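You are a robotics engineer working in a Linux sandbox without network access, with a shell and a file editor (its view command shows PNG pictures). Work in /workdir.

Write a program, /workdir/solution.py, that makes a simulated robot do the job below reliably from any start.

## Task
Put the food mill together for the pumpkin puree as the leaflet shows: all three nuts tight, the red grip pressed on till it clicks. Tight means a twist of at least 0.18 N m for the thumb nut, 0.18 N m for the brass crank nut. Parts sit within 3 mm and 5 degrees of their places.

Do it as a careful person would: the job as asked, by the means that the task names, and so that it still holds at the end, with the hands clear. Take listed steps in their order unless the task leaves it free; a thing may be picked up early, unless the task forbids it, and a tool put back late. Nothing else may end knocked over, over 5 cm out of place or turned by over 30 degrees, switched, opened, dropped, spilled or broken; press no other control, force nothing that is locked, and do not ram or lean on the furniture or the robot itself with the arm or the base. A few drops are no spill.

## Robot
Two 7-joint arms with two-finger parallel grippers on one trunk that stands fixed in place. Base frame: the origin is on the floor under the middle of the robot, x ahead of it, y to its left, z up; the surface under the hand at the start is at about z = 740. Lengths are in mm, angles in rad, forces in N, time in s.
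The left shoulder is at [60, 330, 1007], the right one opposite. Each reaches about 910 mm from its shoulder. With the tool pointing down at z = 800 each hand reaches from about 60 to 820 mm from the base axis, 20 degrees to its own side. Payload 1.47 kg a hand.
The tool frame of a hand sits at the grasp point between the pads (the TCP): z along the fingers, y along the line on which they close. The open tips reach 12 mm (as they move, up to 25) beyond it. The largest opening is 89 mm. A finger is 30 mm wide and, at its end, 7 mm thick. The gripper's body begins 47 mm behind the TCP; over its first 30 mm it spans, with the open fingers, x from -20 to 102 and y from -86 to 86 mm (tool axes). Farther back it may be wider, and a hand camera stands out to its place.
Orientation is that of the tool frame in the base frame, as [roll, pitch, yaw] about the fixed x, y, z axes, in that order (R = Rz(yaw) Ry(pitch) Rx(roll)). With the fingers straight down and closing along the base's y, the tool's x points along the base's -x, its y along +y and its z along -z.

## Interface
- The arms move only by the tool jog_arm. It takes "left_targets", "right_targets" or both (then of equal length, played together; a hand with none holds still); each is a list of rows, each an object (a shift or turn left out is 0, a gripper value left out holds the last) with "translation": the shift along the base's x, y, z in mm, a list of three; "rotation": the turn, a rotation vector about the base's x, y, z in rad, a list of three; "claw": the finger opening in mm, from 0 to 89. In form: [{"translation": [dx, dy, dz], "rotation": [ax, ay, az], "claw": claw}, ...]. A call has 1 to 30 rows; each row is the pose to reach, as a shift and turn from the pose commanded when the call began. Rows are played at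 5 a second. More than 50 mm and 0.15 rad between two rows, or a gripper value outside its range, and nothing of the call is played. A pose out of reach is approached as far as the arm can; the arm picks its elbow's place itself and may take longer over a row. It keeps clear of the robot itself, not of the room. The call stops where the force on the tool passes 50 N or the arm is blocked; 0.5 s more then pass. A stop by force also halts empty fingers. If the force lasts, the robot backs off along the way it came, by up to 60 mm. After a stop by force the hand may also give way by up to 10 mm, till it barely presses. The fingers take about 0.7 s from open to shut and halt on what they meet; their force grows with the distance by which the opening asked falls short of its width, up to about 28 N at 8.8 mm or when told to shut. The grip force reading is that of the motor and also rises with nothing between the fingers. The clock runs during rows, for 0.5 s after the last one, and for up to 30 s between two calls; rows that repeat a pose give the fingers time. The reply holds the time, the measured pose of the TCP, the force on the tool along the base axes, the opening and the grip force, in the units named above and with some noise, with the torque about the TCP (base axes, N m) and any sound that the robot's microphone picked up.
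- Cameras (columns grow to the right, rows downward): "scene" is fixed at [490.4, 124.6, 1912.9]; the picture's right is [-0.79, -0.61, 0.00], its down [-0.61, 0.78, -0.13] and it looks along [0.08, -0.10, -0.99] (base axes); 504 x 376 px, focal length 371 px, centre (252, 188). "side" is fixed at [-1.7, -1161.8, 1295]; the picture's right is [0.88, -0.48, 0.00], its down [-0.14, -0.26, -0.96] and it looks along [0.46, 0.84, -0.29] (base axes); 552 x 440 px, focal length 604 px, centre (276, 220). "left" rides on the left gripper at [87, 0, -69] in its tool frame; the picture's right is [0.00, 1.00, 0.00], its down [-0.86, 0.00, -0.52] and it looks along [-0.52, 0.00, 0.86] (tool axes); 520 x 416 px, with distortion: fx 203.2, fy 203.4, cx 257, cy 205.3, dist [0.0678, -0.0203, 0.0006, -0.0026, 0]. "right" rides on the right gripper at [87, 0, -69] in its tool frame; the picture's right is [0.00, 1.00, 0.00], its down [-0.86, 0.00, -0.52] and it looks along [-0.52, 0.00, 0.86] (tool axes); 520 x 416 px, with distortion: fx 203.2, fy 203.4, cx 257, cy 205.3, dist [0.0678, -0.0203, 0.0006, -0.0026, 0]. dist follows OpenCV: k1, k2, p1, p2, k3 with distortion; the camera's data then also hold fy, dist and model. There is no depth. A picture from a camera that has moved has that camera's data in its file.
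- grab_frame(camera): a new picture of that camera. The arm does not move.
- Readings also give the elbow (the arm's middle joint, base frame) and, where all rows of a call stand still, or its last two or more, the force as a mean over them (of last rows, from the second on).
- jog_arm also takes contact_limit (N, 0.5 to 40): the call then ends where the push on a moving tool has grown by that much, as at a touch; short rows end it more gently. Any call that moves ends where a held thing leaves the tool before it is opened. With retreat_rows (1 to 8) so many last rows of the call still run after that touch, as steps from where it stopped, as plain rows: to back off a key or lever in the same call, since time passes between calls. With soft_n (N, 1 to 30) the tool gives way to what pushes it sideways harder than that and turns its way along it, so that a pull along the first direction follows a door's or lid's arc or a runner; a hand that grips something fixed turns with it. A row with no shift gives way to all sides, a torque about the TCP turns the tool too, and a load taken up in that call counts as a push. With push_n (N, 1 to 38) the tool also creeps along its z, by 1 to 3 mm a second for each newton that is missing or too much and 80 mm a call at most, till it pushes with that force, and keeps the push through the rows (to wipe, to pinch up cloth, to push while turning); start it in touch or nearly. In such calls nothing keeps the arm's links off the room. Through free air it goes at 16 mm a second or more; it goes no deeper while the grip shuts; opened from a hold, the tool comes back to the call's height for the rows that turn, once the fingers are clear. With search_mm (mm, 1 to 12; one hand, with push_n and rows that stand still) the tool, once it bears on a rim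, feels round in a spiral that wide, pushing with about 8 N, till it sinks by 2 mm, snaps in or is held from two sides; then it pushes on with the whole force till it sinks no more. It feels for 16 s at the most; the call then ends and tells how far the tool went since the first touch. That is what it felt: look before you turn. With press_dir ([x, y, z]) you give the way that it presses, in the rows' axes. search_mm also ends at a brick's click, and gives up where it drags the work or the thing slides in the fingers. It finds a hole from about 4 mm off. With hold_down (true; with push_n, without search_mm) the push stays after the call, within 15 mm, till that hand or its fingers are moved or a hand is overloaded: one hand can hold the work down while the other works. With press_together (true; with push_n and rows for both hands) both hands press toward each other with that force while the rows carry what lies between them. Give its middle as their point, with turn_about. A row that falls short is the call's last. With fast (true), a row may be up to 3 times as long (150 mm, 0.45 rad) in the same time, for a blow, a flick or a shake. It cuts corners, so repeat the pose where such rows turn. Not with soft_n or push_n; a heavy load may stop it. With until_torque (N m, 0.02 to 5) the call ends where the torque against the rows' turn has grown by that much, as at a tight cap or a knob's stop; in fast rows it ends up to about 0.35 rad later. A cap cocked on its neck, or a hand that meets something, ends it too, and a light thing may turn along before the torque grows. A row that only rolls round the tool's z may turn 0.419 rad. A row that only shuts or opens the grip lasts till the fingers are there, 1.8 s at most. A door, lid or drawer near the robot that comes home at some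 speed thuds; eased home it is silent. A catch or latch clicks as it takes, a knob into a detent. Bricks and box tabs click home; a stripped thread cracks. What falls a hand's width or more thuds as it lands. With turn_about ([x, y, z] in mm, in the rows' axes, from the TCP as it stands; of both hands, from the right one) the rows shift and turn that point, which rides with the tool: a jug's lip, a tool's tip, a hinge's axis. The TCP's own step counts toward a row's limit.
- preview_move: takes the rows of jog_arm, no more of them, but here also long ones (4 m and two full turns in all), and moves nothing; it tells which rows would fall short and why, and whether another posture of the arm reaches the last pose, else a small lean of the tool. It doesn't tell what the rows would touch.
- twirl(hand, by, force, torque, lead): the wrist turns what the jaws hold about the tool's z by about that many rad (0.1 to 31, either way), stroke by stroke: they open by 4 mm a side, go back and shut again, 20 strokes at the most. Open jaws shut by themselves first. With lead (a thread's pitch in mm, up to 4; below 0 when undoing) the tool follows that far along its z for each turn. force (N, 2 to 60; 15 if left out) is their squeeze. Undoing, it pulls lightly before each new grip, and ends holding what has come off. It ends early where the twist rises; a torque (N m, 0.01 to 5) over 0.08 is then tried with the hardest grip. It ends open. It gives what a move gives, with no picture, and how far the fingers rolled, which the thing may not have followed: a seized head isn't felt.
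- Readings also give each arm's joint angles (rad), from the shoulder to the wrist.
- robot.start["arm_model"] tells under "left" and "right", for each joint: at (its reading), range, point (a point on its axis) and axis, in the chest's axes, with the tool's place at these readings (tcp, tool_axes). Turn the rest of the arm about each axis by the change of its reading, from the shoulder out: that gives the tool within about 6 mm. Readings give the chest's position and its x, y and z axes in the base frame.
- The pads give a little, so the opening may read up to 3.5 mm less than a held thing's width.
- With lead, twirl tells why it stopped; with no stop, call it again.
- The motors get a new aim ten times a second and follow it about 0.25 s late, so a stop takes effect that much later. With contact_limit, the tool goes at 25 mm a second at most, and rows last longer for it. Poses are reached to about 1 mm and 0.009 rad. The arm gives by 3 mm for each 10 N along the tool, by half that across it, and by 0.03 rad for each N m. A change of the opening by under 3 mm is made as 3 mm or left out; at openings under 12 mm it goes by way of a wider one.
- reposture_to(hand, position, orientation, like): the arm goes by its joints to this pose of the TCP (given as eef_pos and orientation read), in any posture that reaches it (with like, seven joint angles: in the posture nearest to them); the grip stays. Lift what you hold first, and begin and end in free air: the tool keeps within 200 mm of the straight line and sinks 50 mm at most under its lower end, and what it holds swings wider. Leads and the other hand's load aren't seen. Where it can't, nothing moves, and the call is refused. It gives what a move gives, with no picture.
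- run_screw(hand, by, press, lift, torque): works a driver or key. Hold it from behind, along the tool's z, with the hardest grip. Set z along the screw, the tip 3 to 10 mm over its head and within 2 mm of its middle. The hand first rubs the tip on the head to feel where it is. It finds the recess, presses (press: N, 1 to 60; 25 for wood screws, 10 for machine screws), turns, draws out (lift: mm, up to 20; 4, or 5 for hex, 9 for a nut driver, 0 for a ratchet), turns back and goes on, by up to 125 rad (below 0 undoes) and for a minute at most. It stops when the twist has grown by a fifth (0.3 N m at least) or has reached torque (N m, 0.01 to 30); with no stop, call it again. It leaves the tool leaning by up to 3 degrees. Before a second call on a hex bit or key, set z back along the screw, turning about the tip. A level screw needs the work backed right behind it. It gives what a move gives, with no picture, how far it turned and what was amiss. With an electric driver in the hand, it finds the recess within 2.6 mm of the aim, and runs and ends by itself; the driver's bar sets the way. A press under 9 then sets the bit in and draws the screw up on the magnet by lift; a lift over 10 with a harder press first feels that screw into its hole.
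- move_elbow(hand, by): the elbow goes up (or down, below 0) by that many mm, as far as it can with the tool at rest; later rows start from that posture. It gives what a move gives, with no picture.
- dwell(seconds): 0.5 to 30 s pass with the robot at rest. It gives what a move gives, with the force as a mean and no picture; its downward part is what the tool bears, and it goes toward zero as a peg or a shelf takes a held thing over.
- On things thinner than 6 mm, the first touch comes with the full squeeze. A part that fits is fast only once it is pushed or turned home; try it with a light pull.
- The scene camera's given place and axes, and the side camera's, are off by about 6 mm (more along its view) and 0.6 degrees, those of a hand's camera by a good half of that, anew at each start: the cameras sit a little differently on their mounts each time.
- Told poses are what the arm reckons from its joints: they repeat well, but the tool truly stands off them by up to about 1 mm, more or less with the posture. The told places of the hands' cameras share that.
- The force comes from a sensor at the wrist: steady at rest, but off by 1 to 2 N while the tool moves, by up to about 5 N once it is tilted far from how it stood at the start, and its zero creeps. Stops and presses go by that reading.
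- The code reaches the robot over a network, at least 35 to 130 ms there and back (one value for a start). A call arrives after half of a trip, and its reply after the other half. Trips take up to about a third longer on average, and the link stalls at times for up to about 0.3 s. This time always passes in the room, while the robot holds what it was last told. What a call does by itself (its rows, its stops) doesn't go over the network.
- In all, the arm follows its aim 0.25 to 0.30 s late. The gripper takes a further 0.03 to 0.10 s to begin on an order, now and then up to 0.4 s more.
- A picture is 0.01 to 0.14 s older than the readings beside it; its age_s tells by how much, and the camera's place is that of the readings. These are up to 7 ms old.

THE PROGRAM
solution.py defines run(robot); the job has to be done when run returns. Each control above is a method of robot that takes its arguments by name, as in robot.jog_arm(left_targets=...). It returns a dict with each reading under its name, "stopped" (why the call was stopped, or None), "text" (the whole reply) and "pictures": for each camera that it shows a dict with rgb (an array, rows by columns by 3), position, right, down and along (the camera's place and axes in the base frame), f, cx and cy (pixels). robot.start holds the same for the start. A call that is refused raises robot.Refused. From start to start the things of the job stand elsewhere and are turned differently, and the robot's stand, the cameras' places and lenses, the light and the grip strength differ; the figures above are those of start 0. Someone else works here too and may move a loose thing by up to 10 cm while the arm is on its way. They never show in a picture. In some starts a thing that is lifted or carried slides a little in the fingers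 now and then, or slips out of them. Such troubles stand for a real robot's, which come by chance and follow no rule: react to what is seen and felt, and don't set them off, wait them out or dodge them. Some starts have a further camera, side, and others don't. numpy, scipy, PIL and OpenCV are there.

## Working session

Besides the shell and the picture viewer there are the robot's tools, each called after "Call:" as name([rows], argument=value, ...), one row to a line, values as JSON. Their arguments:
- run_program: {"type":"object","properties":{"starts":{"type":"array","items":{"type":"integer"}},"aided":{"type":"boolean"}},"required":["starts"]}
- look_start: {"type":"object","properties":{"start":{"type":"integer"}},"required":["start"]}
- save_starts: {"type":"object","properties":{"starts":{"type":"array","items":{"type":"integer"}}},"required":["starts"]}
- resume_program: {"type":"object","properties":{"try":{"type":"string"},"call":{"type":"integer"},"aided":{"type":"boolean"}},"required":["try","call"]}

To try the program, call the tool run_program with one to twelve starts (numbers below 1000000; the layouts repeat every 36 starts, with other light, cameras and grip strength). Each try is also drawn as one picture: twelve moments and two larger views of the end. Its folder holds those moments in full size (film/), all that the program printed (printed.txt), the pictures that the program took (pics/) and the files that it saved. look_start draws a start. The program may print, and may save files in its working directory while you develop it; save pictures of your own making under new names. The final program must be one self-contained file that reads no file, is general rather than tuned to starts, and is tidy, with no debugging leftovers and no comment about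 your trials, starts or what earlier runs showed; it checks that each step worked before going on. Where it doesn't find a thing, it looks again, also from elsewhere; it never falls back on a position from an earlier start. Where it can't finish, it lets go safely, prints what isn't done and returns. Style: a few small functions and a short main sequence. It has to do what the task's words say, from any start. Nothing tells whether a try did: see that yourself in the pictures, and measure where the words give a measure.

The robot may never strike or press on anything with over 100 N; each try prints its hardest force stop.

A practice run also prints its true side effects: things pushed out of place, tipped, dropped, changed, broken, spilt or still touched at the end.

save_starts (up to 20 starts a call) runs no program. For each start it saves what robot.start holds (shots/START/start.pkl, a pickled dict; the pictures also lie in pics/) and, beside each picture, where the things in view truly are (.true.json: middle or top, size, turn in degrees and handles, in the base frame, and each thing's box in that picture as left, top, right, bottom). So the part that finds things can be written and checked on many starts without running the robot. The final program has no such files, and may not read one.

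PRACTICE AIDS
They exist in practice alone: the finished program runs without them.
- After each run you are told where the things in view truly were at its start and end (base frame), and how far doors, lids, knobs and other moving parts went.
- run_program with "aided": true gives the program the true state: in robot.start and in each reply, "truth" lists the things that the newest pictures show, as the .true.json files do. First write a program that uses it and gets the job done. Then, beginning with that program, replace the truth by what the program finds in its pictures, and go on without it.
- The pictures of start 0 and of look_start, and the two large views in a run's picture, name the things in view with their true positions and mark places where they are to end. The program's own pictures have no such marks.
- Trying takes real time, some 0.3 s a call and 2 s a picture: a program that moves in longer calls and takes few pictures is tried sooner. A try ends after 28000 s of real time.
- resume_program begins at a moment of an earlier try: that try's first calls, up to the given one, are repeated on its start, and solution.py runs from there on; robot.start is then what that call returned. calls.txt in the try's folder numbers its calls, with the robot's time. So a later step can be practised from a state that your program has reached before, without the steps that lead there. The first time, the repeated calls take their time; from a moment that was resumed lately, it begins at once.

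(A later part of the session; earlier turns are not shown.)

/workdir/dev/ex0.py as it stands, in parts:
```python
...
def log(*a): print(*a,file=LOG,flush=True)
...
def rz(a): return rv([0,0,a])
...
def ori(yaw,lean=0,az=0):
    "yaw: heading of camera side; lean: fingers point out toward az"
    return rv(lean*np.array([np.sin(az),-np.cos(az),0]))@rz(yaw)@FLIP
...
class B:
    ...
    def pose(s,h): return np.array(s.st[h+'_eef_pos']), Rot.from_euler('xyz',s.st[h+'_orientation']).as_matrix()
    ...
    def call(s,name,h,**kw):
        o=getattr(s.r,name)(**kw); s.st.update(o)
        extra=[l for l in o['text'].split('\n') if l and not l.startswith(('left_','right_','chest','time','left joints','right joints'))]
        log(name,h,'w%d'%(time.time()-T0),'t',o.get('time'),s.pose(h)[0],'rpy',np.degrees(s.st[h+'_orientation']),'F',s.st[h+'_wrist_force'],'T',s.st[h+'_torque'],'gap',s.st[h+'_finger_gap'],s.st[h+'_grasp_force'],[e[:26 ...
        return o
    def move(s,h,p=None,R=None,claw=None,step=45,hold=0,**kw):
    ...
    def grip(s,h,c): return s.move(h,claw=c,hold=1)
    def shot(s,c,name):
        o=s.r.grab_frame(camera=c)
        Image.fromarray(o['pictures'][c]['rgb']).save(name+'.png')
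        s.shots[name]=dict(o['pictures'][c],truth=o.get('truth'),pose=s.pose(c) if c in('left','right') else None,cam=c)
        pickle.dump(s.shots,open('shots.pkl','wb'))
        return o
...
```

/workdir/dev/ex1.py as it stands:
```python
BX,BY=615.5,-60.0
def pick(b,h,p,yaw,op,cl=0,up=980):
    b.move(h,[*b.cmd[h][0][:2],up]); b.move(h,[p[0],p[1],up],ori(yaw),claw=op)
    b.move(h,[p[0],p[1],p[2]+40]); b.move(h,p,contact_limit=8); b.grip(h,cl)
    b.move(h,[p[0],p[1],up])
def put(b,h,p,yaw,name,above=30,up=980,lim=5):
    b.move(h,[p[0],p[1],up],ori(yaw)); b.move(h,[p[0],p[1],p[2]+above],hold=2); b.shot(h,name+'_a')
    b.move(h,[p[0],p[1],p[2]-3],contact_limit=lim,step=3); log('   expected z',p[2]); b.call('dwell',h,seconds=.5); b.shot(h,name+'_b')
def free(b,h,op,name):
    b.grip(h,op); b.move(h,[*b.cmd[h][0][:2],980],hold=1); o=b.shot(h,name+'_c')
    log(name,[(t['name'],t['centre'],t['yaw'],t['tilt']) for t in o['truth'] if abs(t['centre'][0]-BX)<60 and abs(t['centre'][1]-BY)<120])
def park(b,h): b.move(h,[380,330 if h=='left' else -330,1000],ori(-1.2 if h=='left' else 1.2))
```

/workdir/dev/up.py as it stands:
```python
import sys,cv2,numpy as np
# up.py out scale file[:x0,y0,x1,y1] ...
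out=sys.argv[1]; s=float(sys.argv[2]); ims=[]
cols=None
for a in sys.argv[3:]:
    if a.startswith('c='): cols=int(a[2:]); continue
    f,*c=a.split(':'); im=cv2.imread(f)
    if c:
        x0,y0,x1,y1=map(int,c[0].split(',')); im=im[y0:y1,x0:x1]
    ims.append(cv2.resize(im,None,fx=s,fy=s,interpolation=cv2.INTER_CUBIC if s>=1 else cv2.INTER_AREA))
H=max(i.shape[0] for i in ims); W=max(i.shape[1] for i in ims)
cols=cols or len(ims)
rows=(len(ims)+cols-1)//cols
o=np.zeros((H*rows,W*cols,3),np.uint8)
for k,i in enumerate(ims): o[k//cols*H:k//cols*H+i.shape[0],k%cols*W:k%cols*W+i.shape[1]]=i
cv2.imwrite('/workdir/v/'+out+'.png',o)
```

```bash
cd /workdir/runs/010_start36; sed 's/the commanded pose.*//; s/jog_arm //' log.txt | awk 'NR<=22 || /\[\(/ || /stopp/ || /reach/' | cut -c1-330; tail -32 log.txt | cut -c14-150;  python3 ../../dev/up.py a 1.1 c=3 hold_b.png side.png s0.png
```

```text
right w87 t 400.3 [614.7 -58.9 907.4] rpy [-179.8   -0.2   28.9] F [-0.7, -0.5, 0.0] T [0.08, -0.1, -0.01] gap 40.0 0.1 ['stops so far: 1']
right w88 t 401.4 [614.  -59.7 959.7] rpy [-179.8   -0.1   28.9] F [-0.7, -0.4, -0.5] T [0.06, -0.11, 0.0] gap 40.0 0.0 ['stops so far: 1']
right w92 t 404.9 [ 569.9 -201.4  961.7] rpy [179.8 -78.1  60. ] F [-1.4, -0.6, -1.2] T [0.17, -0.14, -0.14] gap 30.0 0.0 ['stops so far: 1']
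right w95 t 406.0 [ 584.8 -176.2  905.4] rpy [179.7 -78.1  60.1] F [-1.3, -0.5, -0.9] T [0.14, -0.11, -0.13] gap 30.0 0.0 ['stops so far: 1']
right w99 t 408.8 [ 607.7 -136.8  896. ] rpy [179.7 -78.1  60.2] F [-1.2, -0.5, -0.9] T [0.15, -0.11, -0.11] gap 30.0 0.2 ['stops so far: 1']
right w102 t 410.2 [ 607.5 -136.7  895.8] rpy [179.7 -78.1  60.2] F [-1.3, -0.6, -0.9] T [0.12, -0.11, -0.11] gap 8.0 26.3 ['stops so far: 1']
[0.016, 0.368, 0.024, 2.218, 1.953, 1.096, -2.623]
[('food mill bowl', [625.0, -34.0, 806.0], -89.0, 0), ('mill paddle', [627.0, -59.0, 830.0], -90.0, 0), ('bearing sleeve', [613.0, -59.0, 830.0], 27.0, 0), ('cross bar', [613.0, -60.0, 857.0], -89.0, 0), ('mill crank', [613.0, -92.0, 874.0], -90.0, 2), ('thumb nut', [612.0, 47.0, 867.0], -78.0, 0), ('brass crank nut', [613.0, -5
left w115 t 415.1 [532.3 100.  966.3] rpy [179.7   0.1  95.3] F [-0.5, 0.0, 0.5] T [0.0, -0.07, -0.01] gap 37.2 0.1 ['stops so far: 1']
left w118 t 416.5 [560.2  59.6 960.5] rpy [179.9  -0.1 126.1] F [-0.2, -0.1, 0.1] T [0.01, -0.01, -0.01] gap 37.2 0.1 ['stops so far: 1']
left w122 t 417.9 [613.3 -59.8 949.2] rpy [179.9  -0.2 125.9] F [-0.3, -0.4, 0.0] T [0.04, -0.02, 0.0] gap 36.8 0.1 ['stops so far: 1']
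left w127 t 420.3 [613.5 -59.4 906.9] rpy [179.9  -0.1 125.9] F [-0.2, 0.2, 0.4] T [-0.04, -0.02, 0.0] gap 36.8 0.1 ['stops so far: 1']
every row is in reach
left w133 t 422.1 [613.5 -59.3 906.6] rpy [179.9  -0.1 125.9] F [-0.5, 0.3, 0.1] T [-0.04, -0.04, 0.0] gap 25.2 17.5 ['stops so far: 1']
left w141 t 424.5 [614.  -59.1 906.3] rpy [-179.9    0.3  -28.6] F [-0.7, 0.5, 0.8] T [0.02, 0.05, 0.01] gap 23.9 16.1 ['stops so far: 1']
[('food mill bowl', [625.0, -34.0, 806.0], -89.0, 0), ('mill paddle', [628.0, -62.0, 830.0], -98.0, 0), ('bearing sleeve', [613.0, -60.0, 830.0], 19.0, 0), ('cross bar', [613.0, -60.0, 857.0], -89.0, 0), ('mill crank', [613.0, -93.0, 875.0], -90.0, 2), ('thumb nut', [612.0, 47.0, 867.0], -78.0, 0), ('brass crank nut', [614.0, -6
left w147 t 426.0 [613.6 -59.1 906.3] rpy [-180.    -0.2  -28.5] F [-0.2, -0.2, 0.4] T [0.01, 0.0, -0.01] gap 35.6 0.1 ['stops so far: 1']
left w152 t 428.1 [613.6 -59.  906.3] rpy [-180.     0.3  126.3] F [-0.1, 0.1, 0.3] T [-0.03, 0.01, 0.0] gap 35.6 0.2 ['stops so far: 1']
left w156 t 429.3 [613.6 -59.5 906.6] rpy [-180.     0.1  126.2] F [-0.1, 0.1, 0.1] T [-0.05, -0.03, 0.0] gap 26.0 20.0 ['stops so far: 1']
left w166 t 432.1 [613.7 -59.  906.2] rpy [-179.7    0.2  -28.6] F [-0.6, 0.6, 0.2] T [0.08, -0.04, 0.02] gap 26.0 20.5 ['stops so far: 1']
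left w169 t 433.3 [613.6 -58.8 906.3] rpy [-179.8    0.2  -28.7] F [-0.4, 0.1, 0.0] T [-0.02, -0.03, -0.01] gap 36.0 0.1 ['stops so far: 1']
left w175 t 435.5 [613.4 -59.7 906.3] rpy [-180.     0.1  126. ] F [-0.4, -0.3, -0.1] T [0.03, -0.03, 0.0] gap 36.0 0.0 ['stops so far: 1']
[('food mill bowl', [625.0, -33.0, 806.0], -89.0, 0), ('mill paddle', [628.0, -62.0, 830.0], -98.0, 0), ('bearing sleeve', [613.0, -60.0, 830.0], 19.0, 0), ('cross bar', [613.0, -60.0, 857.0], -89.0, 0), ('mill crank', [613.0, -92.0, 874.0], -90.0, 2), ('thumb nut', [612.0, 47.0, 867.0], -78.0, 0), ('brass crank nut', [613.0, -6
[('food mill bowl', [625.0, -33.0, 806.0], -89.0, 0), ('mill paddle', [628.0, -62.0, 830.0], -98.0, 0), ('bearing sleeve', [613.0, -60.0, 830.0], 19.0, 0), ('cross bar', [613.0, -60.0, 857.0], -89.0, 0), ('mill crank', [613.0, -93.0, 874.0], -90.0, 2), ('thumb nut', [612.0, 47.0, 867.0], -78.0, 0), ('brass crank nut', [613.0, -6
[('food mill bowl', [625.0, -33.0, 806.0], -89.0, 0), ('mill paddle', [628.0, -62.0, 830.0], -97.0, 0), ('bearing sleeve', [613.0, -60.0, 830.0], 19.0, 0), ('cross bar', [613.0, -60.0, 857.0], -89.0, 0), ('mill crank', [613.0, -93.0, 875.0], -90.0, 2), ('thumb nut', [612.0, 47.0, 867.0], -78.0, 0), ('brass crank nut', [614.0, -6
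[('food mill bowl', [625.0, -33.0, 806.0], -89.0, 0), ('mill paddle', [627.0, -61.0, 830.0], -97.0, 0), ('bearing sleeve', [613.0, -60.0, 830.0], 19.0, 0), ('cross bar', [613.0, -60.0, 857.0], -89.0, 0), ('mill crank', [613.0, -92.0, 874.0], -90.0, 2), ('thumb nut', [612.0, 47.0, 867.0], -78.0, 0), ('brass crank nut', [613.0, -6
[('food mill bowl', [625.0, -33.0, 806.0], -89.0, 0), ('mill paddle', [628.0, -61.0, 831.0], -98.0, 1), ('bearing sleeve', [613.0, -59.0, 830.0], 18.0, 1), ('cross bar', [613.0, -60.0, 857.0], -89.0, 0), ('mill crank', [613.0, -92.0, 875.0], -90.0, 2), ('thumb nut', [612.0, 47.0, 867.0], -78.0, 0), ('brass crank nut', [613.0, -6
[('food mill bowl', [625.0, -33.0, 806.0], -89.0, 0), ('mill paddle', [628.0, -61.0, 830.0], -99.0, 1), ('bearing sleeve', [614.0, -59.0, 830.0], 18.0, 1), ('cross bar', [613.0, -60.0, 857.0], -89.0, 0), ('mill crank', [614.0, -92.0, 875.0], -90.0, 1), ('thumb nut', [612.0, 47.0, 867.0], -78.0, 0), ('brass crank nut', [614.0, -6
w407 t 525.7 [613.8 -59.4 900.8] rpy [179.9   0.  107.9] F [-0.2, 0.0, 0.2] T [-0.02, -0.04, 0.0] gap 24.4 25.8 ['stops so far: 1']
w410 t 526.9 [613.7 -59.5 900.8] rpy [179.9   0.  104.2] F [-0.5, 0.0, 0.0] T [0.01, -0.07, 0.02] gap 24.4 25.7 ['stops so far: 1']
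w414 t 528.1 [613.6 -59.5 900.8] rpy [179.9  -0.1 100.9] F [0.1, 0.0, 0.1] T [0.01, 0.01, 0.01] gap 24.4 26.2 ['stops so far: 1']
w417 t 529.3 [613.6 -59.5 900.8] rpy [179.9  -0.1  97.7] F [-0.3, 0.0, 0.1] T [-0.02, -0.03, 0.02] gap 24.4 25.6 ['stops so far: 1']
w422 t 530.5 [613.5 -59.5 900.8] rpy [179.9  -0.1  94.2] F [0.0, -0.3, 0.0] T [0.02, -0.01, 0.01] gap 24.4 25.5 ['stops so far: 1']
w426 t 531.8 [613.5 -59.6 900.7] rpy [-180.    -0.1   90.5] F [0.0, -0.2, 0.1] T [0.01, -0.05, 0.03] gap 24.4 25.9 ['stops so far: 1']
w430 t 533.0 [613.5 -59.6 900.7] rpy [180.   -0.2  87.2] F [0.3, -0.4, 0.1] T [0.02, 0.0, 0.03] gap 24.4 25.6 ['stops so far: 1']
w435 t 534.2 [613.5 -59.6 900.7] rpy [180.   -0.2  83.9] F [0.3, -0.3, 0.4] T [0.01, 0.02, 0.03] gap 24.4 25.6 ['stops so far: 1']
w439 t 535.4 [613.4 -59.7 900.7] rpy [-179.9   -0.2   80.4] F [0.4, 0.1, 0.0] T [-0.02, 0.01, 0.02] gap 24.4 25.8 ['stops so far: 1']
w444 t 536.7 [613.4 -59.7 900.7] rpy [-179.9   -0.3   77. ] F [0.4, -0.2, 0.2] T [0.01, 0.01, 0.03] gap 24.4 26.3 ['stops so far: 1']
w448 t 537.9 [613.2 -59.4 900.7] rpy [179.9   0.   73.3] F [0.4, -0.5, -0.2] T [-0.01, 0.03, 0.04] gap 24.4 26.3 ['stops so far: 1']
w453 t 539.1 [613.2 -59.5 900.7] rpy [-180.    -0.1   70.1] F [0.5, -0.3, 0.0] T [-0.01, 0.0, 0.03] gap 24.4 25.4 ['stops so far: 1']
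w457 t 540.3 [613.3 -59.5 900.7] rpy [-179.9   -0.1   66.6] F [0.7, -0.1, 0.1] T [-0.04, 0.0, 0.05] gap 24.4 25.9 ['stops so far: 1']
w461 t 541.6 [613.3 -59.6 900.7] rpy [-179.9   -0.1   63.2] F [0.7, -0.3, 0.4] T [0.01, 0.02, 0.03] gap 24.4 25.8 ['stops so far: 1']
w465 t 542.8 [613.3 -59.7 900.7] rpy [-179.8   -0.1   59.6] F [0.6, -0.1, 0.0] T [-0.02, 0.01, 0.05] gap 24.4 26.1 ['stops so far: 1']
w469 t 544.0 [613.3 -59.5 900.7] rpy [-179.8    0.    56.1] F [0.3, -0.8, 0.3] T [0.0, -0.02, 0.04] gap 23.9 25.9 ['stops so far: 1']
w473 t 545.2 [613.4 -59.5 900.7] rpy [-179.7    0.    52.7] F [0.6, -0.6, -0.1] T [0.0, 0.04, 0.04] gap 23.9 25.6 ['stops so far: 1']
w478 t 546.4 [613.2 -59.5 900.7] rpy [-179.8    0.1   49.2] F [1.0, -0.6, 0.1] T [0.02, 0.03, 0.04] gap 23.9 24.9 ['stops so far: 1']
w482 t 547.7 [613.2 -59.5 900.7] rpy [-179.7    0.1   46.1] F [0.8, -0.5, 0.1] T [0.03, 0.0, 0.04] gap 23.9 26.1 ['stops so far: 1']
w486 t 548.9 [613.4 -59.6 900.7] rpy [-179.7    0.1   42.6] F [-0.3, 0.5, 0.3] T [0.1, 0.08, 0.04] gap 23.9 26.4 ['stops so far: 1']
w490 t 550.1 [613.1 -59.2 900.6] rpy [-179.9    0.2   38.9] F [0.9, -0.1, 0.4] T [0.14, 0.1, 0.05] gap 23.9 25.9 ['stops so far: 1']
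w495 t 551.5 [613.1 -59.3 900.6] rpy [-179.8    0.2   35.6] F [0.6, 0.2, 0.1] T [0.14, 0.07, 0.05] gap 23.9 26.3 ['stops so far: 1']
w500 t 552.7 [613.2 -59.4 900.8] rpy [-179.9    0.3   32.1] F [-0.8, -0.3, 0.2] T [0.04, 0.1, 0.05] gap 23.9 26.2 ['stops so far: 1']
w505 t 553.9 [613.3 -59.5 900.8] rpy [-179.8    0.    28.5] F [0.1, -0.4, 0.0] T [0.14, 0.08, 0.06] gap 23.9 25.6 ['stops so far: 1']
bowl', [625.0, -33.0, 806.0], -89.0, 0), ('mill paddle', [628.0, -61.0, 831.0], -98.0, 1), ('bearing sleeve', [613.0, -59.0, 830.0], 18.0
w511 t 555.5 [613.2 -59.5 900.8] rpy [-179.8    0.    28.5] F [-0.6, -0.2, -0.1] T [0.03, -0.06, 0.0] gap 40.5 0.0 ['stops so far: 1']
w514 t 556.6 [613.6 -59.3 950.7] rpy [-179.9   -0.1   28.5] F [-0.1, -0.2, 0.2] T [0.02, 0.01, -0.01] gap 40.5 0.1 ['stops so far: 1']
w525 t 560.0 [ 379.   330.3 1000.6] rpy [180.   -0.2 -68.8] F [-0.3, 0.1, -0.1] T [-0.01, -0.02, 0.0] gap 40.5 0.1 ['stops so far: 1']
 w527 t 561.2 [ 607.4 -137.4  895.7] rpy [179.7 -78.2  60.1] F [-1.7, -0.6, -0.6] T [0.11, -0.13, -0.18] gap 29.5 0.1 ['stops so far: 1']
 w529 t 562.2 [ 573.9 -192.3  909.3] rpy [179.9 -78.1  59.8] F [-1.6, -0.2, -0.4] T [0.07, -0.1, -0.19] gap 29.5 0.0 ['stops so far: 1']
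bowl', [625.0, -33.0, 806.0], -89.0, 0), ('mill paddle', [628.0, -61.0, 830.0], -99.0, 1), ('bearing sleeve', [614.0, -59.0, 830.0], 18.0
 w533 t 565.4 [ 380.  -329.9 1000. ] rpy [179.6  -0.4  68.6] F [-1.2, -0.3, -0.1] T [0.05, -0.2, -0.03] gap 29.5 0.1 ['stops so far: 1']
```

View /workdir/v/a.png

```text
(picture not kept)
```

```bash
cd /workdir/runs/010_start36; tail -14 calls.txt | tr '\n' ';'; grep -E "gap 2[3-6]" log.txt | cut -c14-150 | sed -n '20,29p'
```

```text
239 547.7 s jog_arm;240 548.9 s jog_arm;241 550.1 s jog_arm;242 551.5 s jog_arm;243 552.7 s jog_arm;244 553.9 s jog_arm;245 554.0 s grab_frame;246 555.5 s jog_arm;247 556.6 s jog_arm;248 560.0 s jog_arm;249 561.2 s jog_arm;250 562.2 s jog_arm;251 562.4 s grab_frame;252 565.4 s jog_arm;w312 t 486.9 [614.  -59.4 903. ] rpy [-179.9    0.   -28.7] F [-0.9, 1.5, 0.7] T [0.12, -0.04, 0.0] gap 25.6 20.1 ['stops so far: 1']
w323 t 491.6 [613.9 -59.2 903. ] rpy [-179.9    0.   126.1] F [-0.2, -0.1, 0.1] T [-0.01, -0.01, -0.01] gap 24.8 16.9 ['stops so far: 1']
w332 t 494.4 [614.1 -59.2 902.7] rpy [180.    0.2 -28.5] F [-0.2, 0.8, 0.0] T [0.06, -0.12, 0.02] gap 23.9 16.1 ['stops so far: 1']
w345 t 499.3 [614.  -59.5 902.2] rpy [180.    0.3 126.2] F [-0.1, 0.0, 0.0] T [0.01, -0.01, 0.0] gap 26.0 19.9 ['stops so far: 1']
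w353 t 502.3 [613.8 -59.3 901.9] rpy [-179.9    0.   -28.6] F [-0.9, 0.8, 0.4] T [0.06, 0.04, 0.03] gap 26.0 20.3 ['stops so far: 1']
w363 t 507.1 [613.4 -59.3 901.6] rpy [-180.     0.1  126.2] F [-0.1, 0.1, 0.1] T [-0.04, -0.01, 0.01] gap 24.8 17.9 ['stops so far: 1']
w369 t 509.5 [613.5 -59.3 901.2] rpy [-179.8    0.2  -28.5] F [-0.7, -0.1, 0.1] T [0.0, -0.04, -0.01] gap 24.8 17.3 ['stops so far: 1']
w380 t 514.3 [613.4 -58.8 901.4] rpy [-179.9    0.1  126.3] F [-0.3, -0.1, 0.1] T [0.0, -0.03, 0.01] gap 25.6 20.3 ['stops so far: 1']
w386 t 516.7 [613.7 -59.6 901.4] rpy [-179.8    0.1  -28.5] F [-0.7, 0.3, 0.3] T [0.13, -0.01, -0.02] gap 23.9 17.2 ['stops so far: 1']
w400 t 523.2 [613.8 -59.4 900.8] rpy [-180.     0.1  114.7] F [0.1, -0.2, 0.3] T [-0.01, 0.02, -0.01] gap 25.2 26.0 ['stops so far: 1']
```

```bash
cd /workdir; sed -i "s/'chest','time',/'chest','time','stops so',/" dev/ex0.py; cat dev/ex0.py dev/ex1.py > solution.py; cat >> solution.py <<'E'
BX,BY=613.5,-59.5
def tr(b,h,nm):
    log(nm,[(t['name'][:9],t['centre'],t['yaw'],t['tilt']) for t in b.shot(h,nm)['truth'] if t['centre'][2]>800 and t['name'] in('mill paddle','mill crank','brass crank nut','crank grip','food mill bowl')])
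def roll(b,h,a,step,dz=0,**kw):
    n=int(abs(a)/step)+1
    rows=[dict(translation=[0,0,dz*(i+1)/n],rotation=[0,0,a*(i+1)/n]) for i in range(n)]
    o=b.call('jog_arm',h,**{h+'_targets':rows},**kw)
    p,R=b.cmd[h]; b.cmd[h]=(p+[0,0,dz],rz(a)@R)
    if o['stopped']: b.cmd[h]=(p,b.pose(h)[1])
    return o
def run(robot):
    b=B(robot); h='left'
    b.grip(h,38); b.move(h,[BX,BY,901.5]); roll(b,h,1.9,.4); b.grip(h,0)
    for k in range(11):
        roll(b,h,-.26,.13)
        if abs(b.st['left_torque'][2])>.27: break
    tr(b,h,'t1'); b.grip(h,38); roll(b,h,.26*k,.4); b.grip(h,0)
    b.call('twirl',h,hand=h,by=3,force=30,torque=.25,lead=1.0); b.cmd[h]=b.pose(h); tr(b,h,'t2')
    b.grip(h,38); b.move(h,[BX,BY,950]); b.move(h,[560,60,960],ori(0.5))
    h='right'; p=b.cmd[h][0]; b.move(h,p+[-9,0.6,0]); tr(b,'left','t3'); b.move(h,p+[9,.6,0]); tr(b,'left','t4');b.move(h,p)
    b.grip(h,30); b.move(h,p-b.cmd[h][1][:,2]*80); park(b,h); tr(b,'left','t5')
    h='left'
    u=np.array([.89,.44,.14]); c=np.array([728,199.5,750.7])+31*u
    pick(b,h,[*c[:2],767.5],np.radians(26),50,up=900); b.shot(h,'g0')
    b.move(h,[600,150,1000]); R=ori(0,np.radians(90-7),0)
    b.move(h,[560,-100,980],R)
    t=b.shot(h,'g1')['truth']; g=[q for q in t if q['name']=='crank grip'][0]; k=[q for q in t if q['name']=='mill crank'][0]; log(g,k)
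    a=np.radians(k['yaw']); pin=np.array(k['centre'][:2])+33.3*np.array([np.cos(a),np.sin(a)])
    off=b.pose(h)[0]-g['centre']
    b.move(h,off+[*pin,889+21+25]); b.move(h,off+[*pin,889+21+5]); b.shot(h,'g2')
    b.move(h,off+[*pin,874+21],contact_limit=4,step=3); tr(b,h,'g3')
    for k in range(10):
        o=b.move(h,b.cmd[h][0]-[0,0,1.2],hold=1)
        if 'click' in o['text'] or b.st['left_wrist_force'][2]>32: break
    tr(b,h,'g4'); b.grip(h,50); b.move(h,b.cmd[h][0]+[-60,0,20]); tr(b,h,'g5'); b.shot('side','side')
E
```

```text
(no output)
```

Call:
resume_program(try="010_start36", call=244, aided=true)

```text
start 36: the program ran to its end; ended at 638 s after 63 calls; force stops 0; side effects: none; picture: runs/011_start36/film.png
truly, at the start (base frame, mm): food mill bowl middle [627.0, -35.0, 806.0], turned -90.0 degrees; sieve disc middle [525.0, 180.0, 750.0], turned -105.0 degrees; mill paddle middle [367.0, -205.0, 794.0], turned -109.0 degrees; bearing sleeve middle [433.0, -41.0, 763.0], turned 40.0 degrees; cross bar middle [705.0, 360.0, 758.0], turned 3.0 degrees; mill crank middle [639.0, 169.0, 752.0], turned 95.0 degrees; thumb nut middle [716.0, -316.0, 755.0], turned -76.0 degrees; thumb nut middle [423.0, -93.0, 747.0], turned -55.0 degrees; brass crank nut middle [588.0, -327.0, 755.0], turned -39.0 degrees; crank grip middle [747.0, 209.0, 753.0], turned -154.0 degrees; mill parts board middle [598.0, -275.0, 750.0], turned -92.0 degrees; clear panel cover middle [605.0, -445.0, 768.0], turned 0.0 degrees
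truly, at the end (base frame, mm): food mill bowl middle [625.0, -33.0, 806.0], turned -89.0 degrees; sieve disc middle [613.0, -57.0, 784.0], turned -104.0 degrees; mill paddle middle [628.0, -60.0, 830.0], turned -98.0 degrees; cross bar middle [613.0, -60.0, 857.0], turned -89.0 degrees; mill crank middle [614.0, -92.0, 875.0], turned -90.0 degrees; thumb nut middle [726.0, -162.0, 752.0], turned 1.0 degrees; thumb nut middle [612.0, 47.0, 867.0], turned -78.0 degrees; brass crank nut middle [614.0, -60.0, 881.0], turned 129.0 degrees; crank grip middle [615.0, -126.0, 894.0], turned -169.0 degrees; mill parts board middle [598.0, -275.0, 750.0], turned -92.0 degrees; clear panel cover middle [605.0, -445.0, 768.0], turned 0.0 degrees; leaflet middle [867.0, -41.0, 873.0], turned -93.0 degrees
```

```bash
cd /workdir/runs/011_start36; sed 's/the commanded pose.*//; s/jog_arm //; s/rpy//; s/\.0,/,/g' log.txt | awk 'NR>3 && (NR<20 || /\[\(/ || /\[[\x27"]/ || /name/)' | cut -c1-260; tail -16 log.txt | grep jog_arm | cut -c14-150;  python3 ../../dev/up.py a 1.1 c=3 g2.png g5.png side.png
```

```text
left w414 t 558.9 [613.9 -59.9 901.8]  [-179.9    0.   137.7] F [-0.3, -0.2, 0.0] T [-0.05, -0.01, 0.0] gap 26.0 25.9 
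left w419 t 560.1 [613.7 -59.4 902. ]  [-179.8   -0.1  122.6] F [-0.1, -0.7, 0.1] T [0.01, 0.02, 0.07] gap 26.0 26.6 
left w423 t 561.3 [613.7 -59.5 901.9]  [-179.7   -0.2  107.9] F [0.4, -0.3, 0.1] T [0.02, 0.05, 0.07] gap 26.0 26.2 
left w426 t 562.6 [614.  -59.2 901.8]  [180.    0.1  93.1] F [0.7, 0.2, 0.4] T [0, -0.04, 0.08] gap 26.0 25.6 
left w430 t 563.8 [613.5 -60.1 901.6]  [179.7   0.   77.9] F [0.5, -0.1, 0.1] T [0.03, -0.01, -0.04] gap 24.4 26.1 
left w435 t 565.0 [613.8 -59.9 901.6]  [-180.     0.    63.3] F [0.7, -0.4, 0.1] T [0, -0.03, 0.16] gap 23.9 25.5 
left w440 t 566.2 [613.9 -59.8 901.5]  [-179.7    0.1   48.4] F [0.7, 0, 0.1] T [-0.03, 0.04, 0.12] gap 23.9 25.5 
left w446 t 567.4 [613.9 -59.5 901.6]  [-179.7    0.3   33.4] F [1.1, -0.5, 0.0] T [-0.01, 0, 0.16] gap 23.9 26.5 
left w451 t 568.6 [613.9 -59.4 901.5]  [-179.9    0.1   18.4] F [2.4, -0.4, 0.0] T [0.03, -0.04, 0.23] gap 23.9 26.1 
left w456 t 569.9 [613.9 -59.3 901.5]  [-179.8    0.1    3.9] F [1.7, -0.2, 0.0] T [0.02, 0.01, 0.15] gap 23.9 25.5 
left w461 t 571.1 [613.9 -59.4 901.4]  [-179.8   -0.2  -11.3] F [2.8, -0.5, 0.2] T [0.03, -0.02, 0.21] gap 23.9 25.6 
left w466 t 572.3 [614.3 -59.5 901.4]  [-179.7    0.   -26.1] F [2.7, -0.2, 0.2] T [0.06, -0.04, 0.21] gap 23.9 25.7 
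t1 [('food mill', [625, -33, 806.0], -89, 0), ('mill padd', [628, -62, 830.0], -101, 1), ('mill cran', [612, -92, 875.0], -93, 1), ('brass cra', [614, -60, 880.0], 133, 1)]
left w472 t 573.8 [613.5 -60.1 901.5]  [-179.7    0.   -26.3] F [-0.6, 0.1, 0.2] T [-0.02, -0.07, 0.0] gap 38.4 0.1 
left w479 t 576.0 [613.3 -59.7 901.9]  [-179.8    0.   122.8] F [-0.4, -0.1, 0.3] T [0.02, -0.03, 0.0] gap 38.4 0.1 
left w483 t 577.2 [613.9 -59.6 901.9]  [-179.8   -0.1  122.7] F [-0.9, 0.7, 0.2] T [0.05, -0.06, -0.01] gap 25.6 25.8 
twirl left w512 t 589.3 [614.7 -58.9 902. ]  [179.9  -0.1 105.6] F [-0.5, -0.1, 0.0] T [0.01, -0.05, 0.01] gap 38.4 0.2 ['fingers rolled: 0.192', 'strokes: 2', 'stopped: the twist at the wrist rose to the torque asked for']
t2 [('food mill', [625, -33, 806.0], -89, 0), ('mill padd', [628, -62, 830.0], -99, 2), ('mill cran', [613, -93, 874.0], -91, 2), ('brass cra', [613, -61, 880.0], 128, 2)]
t3 [('food mill', [625, -33, 806.0], -89, 0), ('mill padd', [627, -64, 831.0], -106, 2), ('mill cran', [608, -93, 875.0], -98, 2), ('brass cra', [612, -61, 880.0], 121, 2)]
t4 [('food mill', [625, -33, 806.0], -89, 0), ('mill padd', [628, -60, 830.0], -93, 2), ('mill cran', [617, -93, 875.0], -85, 2), ('brass cra', [614, -60, 880.0], 134, 2)]
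t5 [('food mill', [625, -33, 806.0], -89, 0), ('mill padd', [628, -61, 830.0], -98, 1), ('mill cran', [614, -92, 875.0], -90, 1), ('brass cra', [614, -59, 881.0], 129, 1)]
{'name': 'crank grip', 'centre': [572, -101, 968.0], 'size': [28, 28, 42.0], 'yaw': -168, 'tilt': 1, 'foot_top_z': [947, 989.0]} {'name': 'mill crank', 'centre': [614, -92, 875.0], 'size': [91, 24, 25.0], 'yaw': -90, 'tilt': 1, 'foot_top_z': [862, 888.0]}
g3 [('food mill', [625, -33, 806.0], -89, 0), ('mill padd', [628, -61, 830.0], -99, 1), ('mill cran', [614, -92, 875.0], -90, 1), ('brass cra', [614, -59, 881.0], 129, 1), ('crank gri', [614, -125, 896.0], -168, 1)]
g4 [('food mill', [625, -33, 806.0], -89, 0), ('mill padd', [628, -61, 831.0], -98, 3), ('mill cran', [614, -94, 874.0], -90, 3), ('brass cra', [614, -61, 881.0], 129, 3), ('crank gri', [614, -127, 892.0], -168, 1)]
g5 [('food mill', [625, -33, 806.0], -89, 0), ('mill padd', [628, -60, 830.0], -98, 2), ('mill cran', [614, -92, 875.0], -90, 2), ('brass cra', [614, -60, 881.0], 129, 2), ('crank gri', [615, -126, 894.0], -169, 2)]
w575 t 623.4 [ 601.5 -124.7  906.3] rpy [-179.6  -82.9   -0.4] F [-0.4, -0.4, -0.2] T [0.0, 0.01, 0.07] gap 27.6 25.9 
w580 t 624.7 [ 601.5 -124.5  905.4] rpy [-179.6  -82.9   -0.4] F [-0.3, -0.4, 0.2] T [0.0, 0.02, 0.07] gap 27.6 25.9 
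w583 t 625.8 [ 601.5 -125.3  904.8] rpy [-179.9  -83.    -0.1] F [-0.4, -1.0, 1.8] T [0.0, -0.02, 0.05] gap 27.6 25.0 
w585 t 626.8 [ 601.1 -125.8  904.6] rpy [179.5 -83.1   0.4] F [-0.2, -1.7, 3.5] T [0.0, -0.04, 0.04] gap 27.6 25.9 
w588 t 627.8 [ 601.2 -125.8  904.5] rpy [178.8 -83.2   1.1] F [-0.3, -2.2, 4.6] T [0.0, -0.03, 0.04] gap 27.6 26.4 
w591 t 628.8 [ 601.2 -126.4  903.9] rpy [178.6 -83.2   1.4] F [-0.6, -2.0, 5.7] T [0.01, -0.05, 0.06] gap 27.6 26.0 
w594 t 629.8 [ 601.9 -126.6  903.8] rpy [178.2 -83.3   1.8] F [-0.5, -1.9, 6.8] T [0.0, -0.04, 0.02] gap 27.6 25.7 
w597 t 630.9 [ 601.6 -126.7  903.4] rpy [177.6 -83.4   2.3] F [-0.4, -2.1, 7.5] T [0.01, -0.11, 0.04] gap 27.6 26.0 
w600 t 631.9 [ 601.7 -126.6  903.3] rpy [176.9 -83.5   3. ] F [-1.2, -2.1, 9.1] T [0.0, -0.11, 0.04] gap 27.6 25.9 
w604 t 632.9 [ 601.8 -126.8  902.8] rpy [176.6 -83.6   3.3] F [-1.6, -1.8, 10.3] T [0.0, -0.1, 0.04] gap 27.6 25.9 
w607 t 633.9 [ 601.9 -126.8  902.7] rpy [176.4 -83.7   3.6] F [-1.2, -1.3, 11.3] T [0.01, -0.11, 0.06] gap 27.6 25.7 
w614 t 636.7 [ 602.1 -126.5  903.7] rpy [176.6 -83.7   3.5] F [-0.5, -0.5, 0.0] T [0.0, 0.02, 0.09] gap 50.4 0.0 
w616 t 637.8 [ 541.4 -124.1  913.6] rpy [180.  -82.9   0. ] F [0.1, 0.0, -0.1] T [-0.01, 0.01, 0.03] gap 50.4 0.0 
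```

View /workdir/v/a.png

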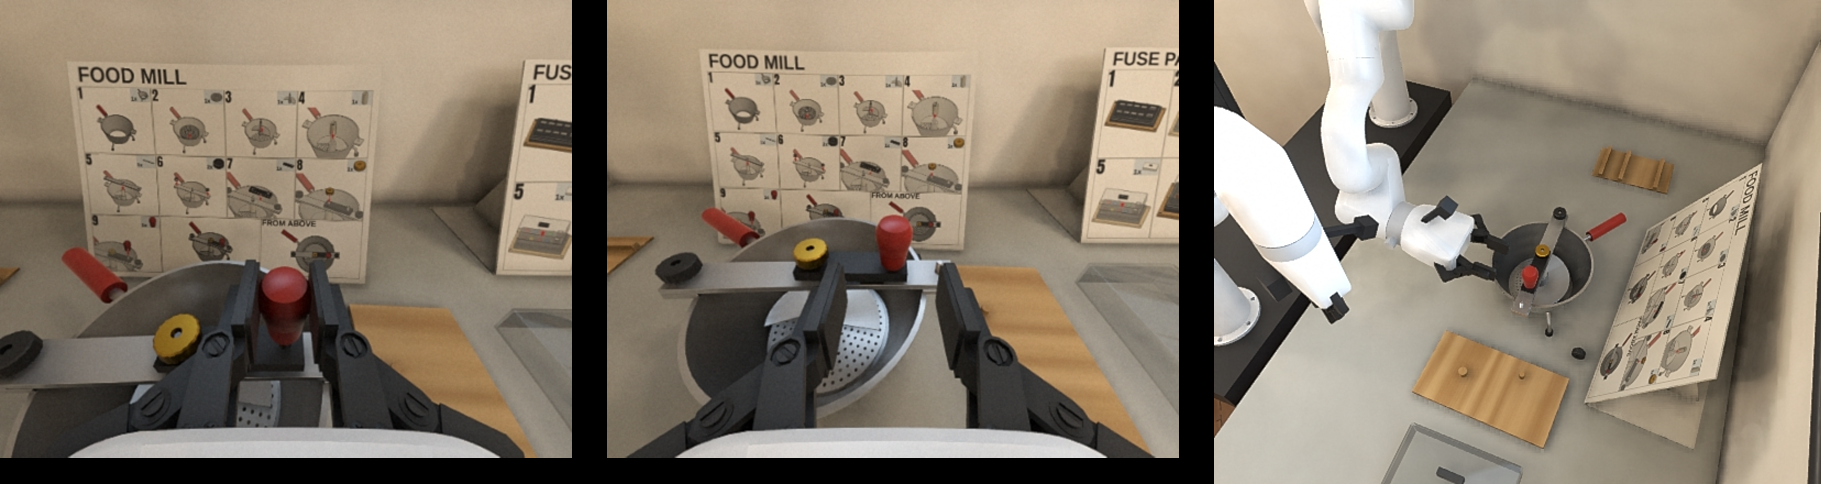

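```bash
cd /workdir; grep -nE "heard|stopped" runs/011_start36/log.txt | cut -c1-330; cat dev/ex0.py dev/ex1.py > solution.py; cat >> solution.py <<'E'
BX,BY=613.5,-59.5
def tr(b,h,nm):
    log(nm,[(t['name'][:9],t['yaw'],t['tilt']) for t in b.st['truth'] if t['name'] in('mill paddle','mill crank','brass crank nut')],b.st['left_torque'][2],round(np.degrees(b.st['left_orientation'][2]),1))
def roll(b,h,a,step,dz=0,**kw):
    n=int(abs(a)/step)+1
    rows=[dict(translation=[0,0,dz*(i+1)/n],rotation=[0,0,a*(i+1)/n]) for i in range(n)]
    o=b.call('jog_arm',h,**{h+'_targets':rows},**kw)
    p,R=b.cmd[h]; b.cmd[h]=(p+[0,0,dz],rz(a)@R)
    if o['stopped']: b.cmd[h]=(p,b.pose(h)[1])
    return o
def run(robot):
    b=B(robot); h='left'
    def t(n): b.st['truth']=b.shot(h,'x')['truth']; tr(b,h,n)
    t('a0')
    for k in range(3): roll(b,h,.1,.13); t('back')
    for k in range(3): roll(b,h,-.15,.13); t('fwd')
    b.grip(h,38); b.move(h,[BX,BY,901.5]); roll(b,h,2.0,.4); b.grip(h,0)
    roll(b,h,-2.9,.3); t('tight'); b.grip(h,38); roll(b,h,2.0,.4); b.grip(h,0); roll(b,h,-.8,.13); t('tight')
    for k in range(5): roll(b,h,.08,.13); t('back')
    b.grip(h,38); t('open')
E
```

```text
20:twirl left w512 t 589.3 [614.7 -58.9 902. ] rpy [179.9  -0.1 105.6] F [-0.5, -0.1, 0.0] T [0.01, -0.05, 0.01] gap 38.4 0.2 ['fingers rolled: 0.192', 'strokes: 2', 'stopped: the twist at the wrist rose to the torque asked for']
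```

Call:
resume_program(try="010_start36", call=244, aided=true)

```text
start 36: the program ran to its end; ended at 583 s after 36 calls; force stops 0; side effects: ml crank is still touched; picture: runs/012_start36/film.png
truly, at the start (base frame, mm): food mill bowl middle [627.0, -35.0, 806.0], turned -90.0 degrees; sieve disc middle [525.0, 180.0, 750.0], turned -105.0 degrees; mill paddle middle [367.0, -205.0, 794.0], turned -109.0 degrees; bearing sleeve middle [433.0, -41.0, 763.0], turned 40.0 degrees; cross bar middle [705.0, 360.0, 758.0], turned 3.0 degrees; mill crank middle [639.0, 169.0, 752.0], turned 95.0 degrees; thumb nut middle [716.0, -316.0, 755.0], turned -76.0 degrees; thumb nut middle [423.0, -93.0, 747.0], turned -55.0 degrees; brass crank nut middle [588.0, -327.0, 755.0], turned -39.0 degrees; crank grip middle [747.0, 209.0, 753.0], turned -154.0 degrees; mill parts board middle [598.0, -275.0, 750.0], turned -92.0 degrees; clear panel cover middle [605.0, -445.0, 768.0], turned 0.0 degrees
truly, at the end (base frame, mm): food mill bowl middle [625.0, -33.0, 806.0], turned -89.0 degrees; sieve disc middle [614.0, -58.0, 783.0], turned -104.0 degrees; mill paddle middle [627.0, -61.0, 831.0], turned -98.0 degrees; bearing sleeve middle [613.0, -59.0, 830.0], turned 19.0 degrees; cross bar middle [613.0, -60.0, 857.0], turned -89.0 degrees; mill crank middle [612.0, -93.0, 875.0], turned -90.0 degrees; thumb nut middle [726.0, -162.0, 752.0], turned 1.0 degrees; thumb nut middle [612.0, 47.0, 867.0], turned -78.0 degrees; brass crank nut middle [612.0, -60.0, 880.0], turned 127.0 degrees; crank grip middle [748.0, 207.0, 753.0], turned -100.0 degrees; mill parts board middle [598.0, -275.0, 750.0], turned -92.0 degrees;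 leaflet middle [867.0, -41.0, 873.0], turned -93.0 degrees; clear panel cover middle [605.0, -445.0, 768.0], turned 0.0 degrees; ribbed rest middle [707.0, 343.0, 747.0], turned -89.0 degrees
```

```bash
cd /workdir/runs/012_start36; grep -v jog_arm log.txt; grep -E "heard" log.txt | cut -c1-250; head -1 log.txt | cut -c1-40; tail -2 log.txt | cut -c1-40
```

```text
a0 [('mill padd', -98.0, 1), ('mill cran', -90.0, 2), ('brass cra', -85.0, 1)] 0.06 28.5
back [('mill padd', -98.0, 1), ('mill cran', -90.0, 2), ('brass cra', -79.0, 1)] -0.05 34.3
back [('mill padd', -98.0, 1), ('mill cran', -90.0, 2), ('brass cra', -74.0, 1)] -0.04 39.7
back [('mill padd', -98.0, 1), ('mill cran', -90.0, 2), ('brass cra', -68.0, 1)] -0.04 45.6
fwd [('mill padd', -98.0, 1), ('mill cran', -90.0, 2), ('brass cra', -76.0, 1)] 0.05 37.6
fwd [('mill padd', -98.0, 1), ('mill cran', -90.0, 2), ('brass cra', -85.0, 1)] 0.06 28.9
fwd [('mill padd', -98.0, 1), ('mill cran', -90.0, 2), ('brass cra', -94.0, 1)] 0.09 20.1
tight [('mill padd', -101.0, 1), ('mill cran', -93.0, 2), ('brass cra', 128.0, 1)] 0.26 -31.0
tight [('mill padd', -102.0, 1), ('mill cran', -93.0, 2), ('brass cra', 113.0, 1)] 0.34 37.9
back [('mill padd', -100.0, 1), ('mill cran', -91.0, 2), ('brass cra', 115.0, 1)] -0.02 41.5
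back [('mill padd', -100.0, 2), ('mill cran', -91.0, 2), ('brass cra', 115.0, 2)] 0.01 46.2
back [('mill padd', -98.0, 2), ('mill cran', -90.0, 2), ('brass cra', 118.0, 2)] -0.16 50.4
back [('mill padd', -98.0, 2), ('mill cran', -89.0, 2), ('brass cra', 122.0, 2)] -0.15 55.1
back [('mill padd', -98.0, 2), ('mill cran', -90.0, 2), ('brass cra', 126.0, 2)] -0.16 59.6
open [('mill padd', -98.0, 2), ('mill cran', -90.0, 2), ('brass cra', 127.0, 2)] 0.0 60.2
a0 [('mill padd', -98.0, 1), ('mill cran
jog_arm left w125 t 583.2 [613.7 -59.5 9
open [('mill padd', -98.0, 2), ('mill cr
```

```bash
cd /workdir; cat dev/ex0.py dev/ex1.py > solution.py; cat >> solution.py <<'E'
def roll(b,h,a,step,dz=0,**kw):
    n=int(abs(a)/step)+1
    rows=[dict(translation=[0,0,dz*(i+1)/n],rotation=[0,0,a*(i+1)/n]) for i in range(n)]
    o=b.call('jog_arm',h,**{h+'_targets':rows},**kw)
    b.cmd[h]=b.pose(h)
    return o
def run(robot):
    b=B(robot); h='right'
    def t(n): log(n,[(t['name'][:9],t['centre'][2],t['yaw'],t['tilt']) for t in b.shot(h,'x')['truth'] if t['name'] in('mill paddle','mill crank','brass crank nut','sieve disc')],b.st[h+'_torque'][2],round(np.degrees(b.st[h+'_orientation'][2]),1))
    t('a0')
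    for f in (5,10,20):
        b.move(h,hold=3,push_n=f); t('push%d'%f); roll(b,h,-.9,.2,push_n=f); t('rolled')
    b.grip(h,38); t('open'); roll(b,h,5,.4); b.grip(h,0); t('shut')
    b.move(h,hold=3,push_n=12); roll(b,h,-5,.4,push_n=12); t('long')
    b.grip(h,38); t('open'); roll(b,h,5,.4); b.grip(h,0); t('shut')
    roll(b,h,-5,.4,push_n=12,soft_n=3); t('long soft')
E
```

```text
(no output)
```

Call:
resume_program(try="009_start36", call=141, aided=true)

```text
start 36: the program ran to its end; ended at 432 s after 28 calls; force stops 0; side effects: ml bar is still touched; ml crank is still touched; ml crank nut is still touched; picture: runs/013_start36/film.png
truly, at the start (base frame, mm): food mill bowl middle [627.0, -35.0, 806.0], turned -90.0 degrees; sieve disc middle [525.0, 180.0, 750.0], turned -105.0 degrees; mill paddle middle [367.0, -205.0, 794.0], turned -109.0 degrees; bearing sleeve middle [433.0, -41.0, 763.0], turned 40.0 degrees; cross bar middle [705.0, 360.0, 758.0], turned 3.0 degrees; mill crank middle [639.0, 169.0, 752.0], turned 95.0 degrees; thumb nut middle [716.0, -316.0, 755.0], turned -76.0 degrees; thumb nut middle [423.0, -93.0, 747.0], turned -55.0 degrees; brass crank nut middle [588.0, -327.0, 755.0], turned -39.0 degrees; crank grip middle [747.0, 209.0, 753.0], turned -154.0 degrees; mill parts board middle [598.0, -275.0, 750.0], turned -92.0 degrees; clear panel cover middle [605.0, -445.0, 768.0], turned 0.0 degrees
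truly, at the end (base frame, mm): food mill bowl middle [625.0, -33.0, 806.0], turned -89.0 degrees; sieve disc middle [614.0, -59.0, 783.0], turned -104.0 degrees; mill paddle middle [627.0, -65.0, 830.0], turned -115.0 degrees; cross bar middle [613.0, -60.0, 857.0], turned -89.0 degrees; mill crank middle [596.0, -86.0, 876.0], turned -124.0 degrees; thumb nut middle [726.0, -162.0, 752.0], turned 1.0 degrees; brass crank nut middle [614.0, -59.0, 886.0], turned 101.0 degrees; crank grip middle [748.0, 207.0, 753.0], turned -100.0 degrees; leaflet middle [867.0, -41.0, 873.0], turned -93.0 degrees; mill parts board middle [598.0, -275.0, 750.0], turned -92.0 degrees; clear panel cover middle [605.0, -445.0, 768.0], turned 0.0 degrees; ribbed rest middle [707.0, 343.0, 747.0], turned -89.0 degrees
```

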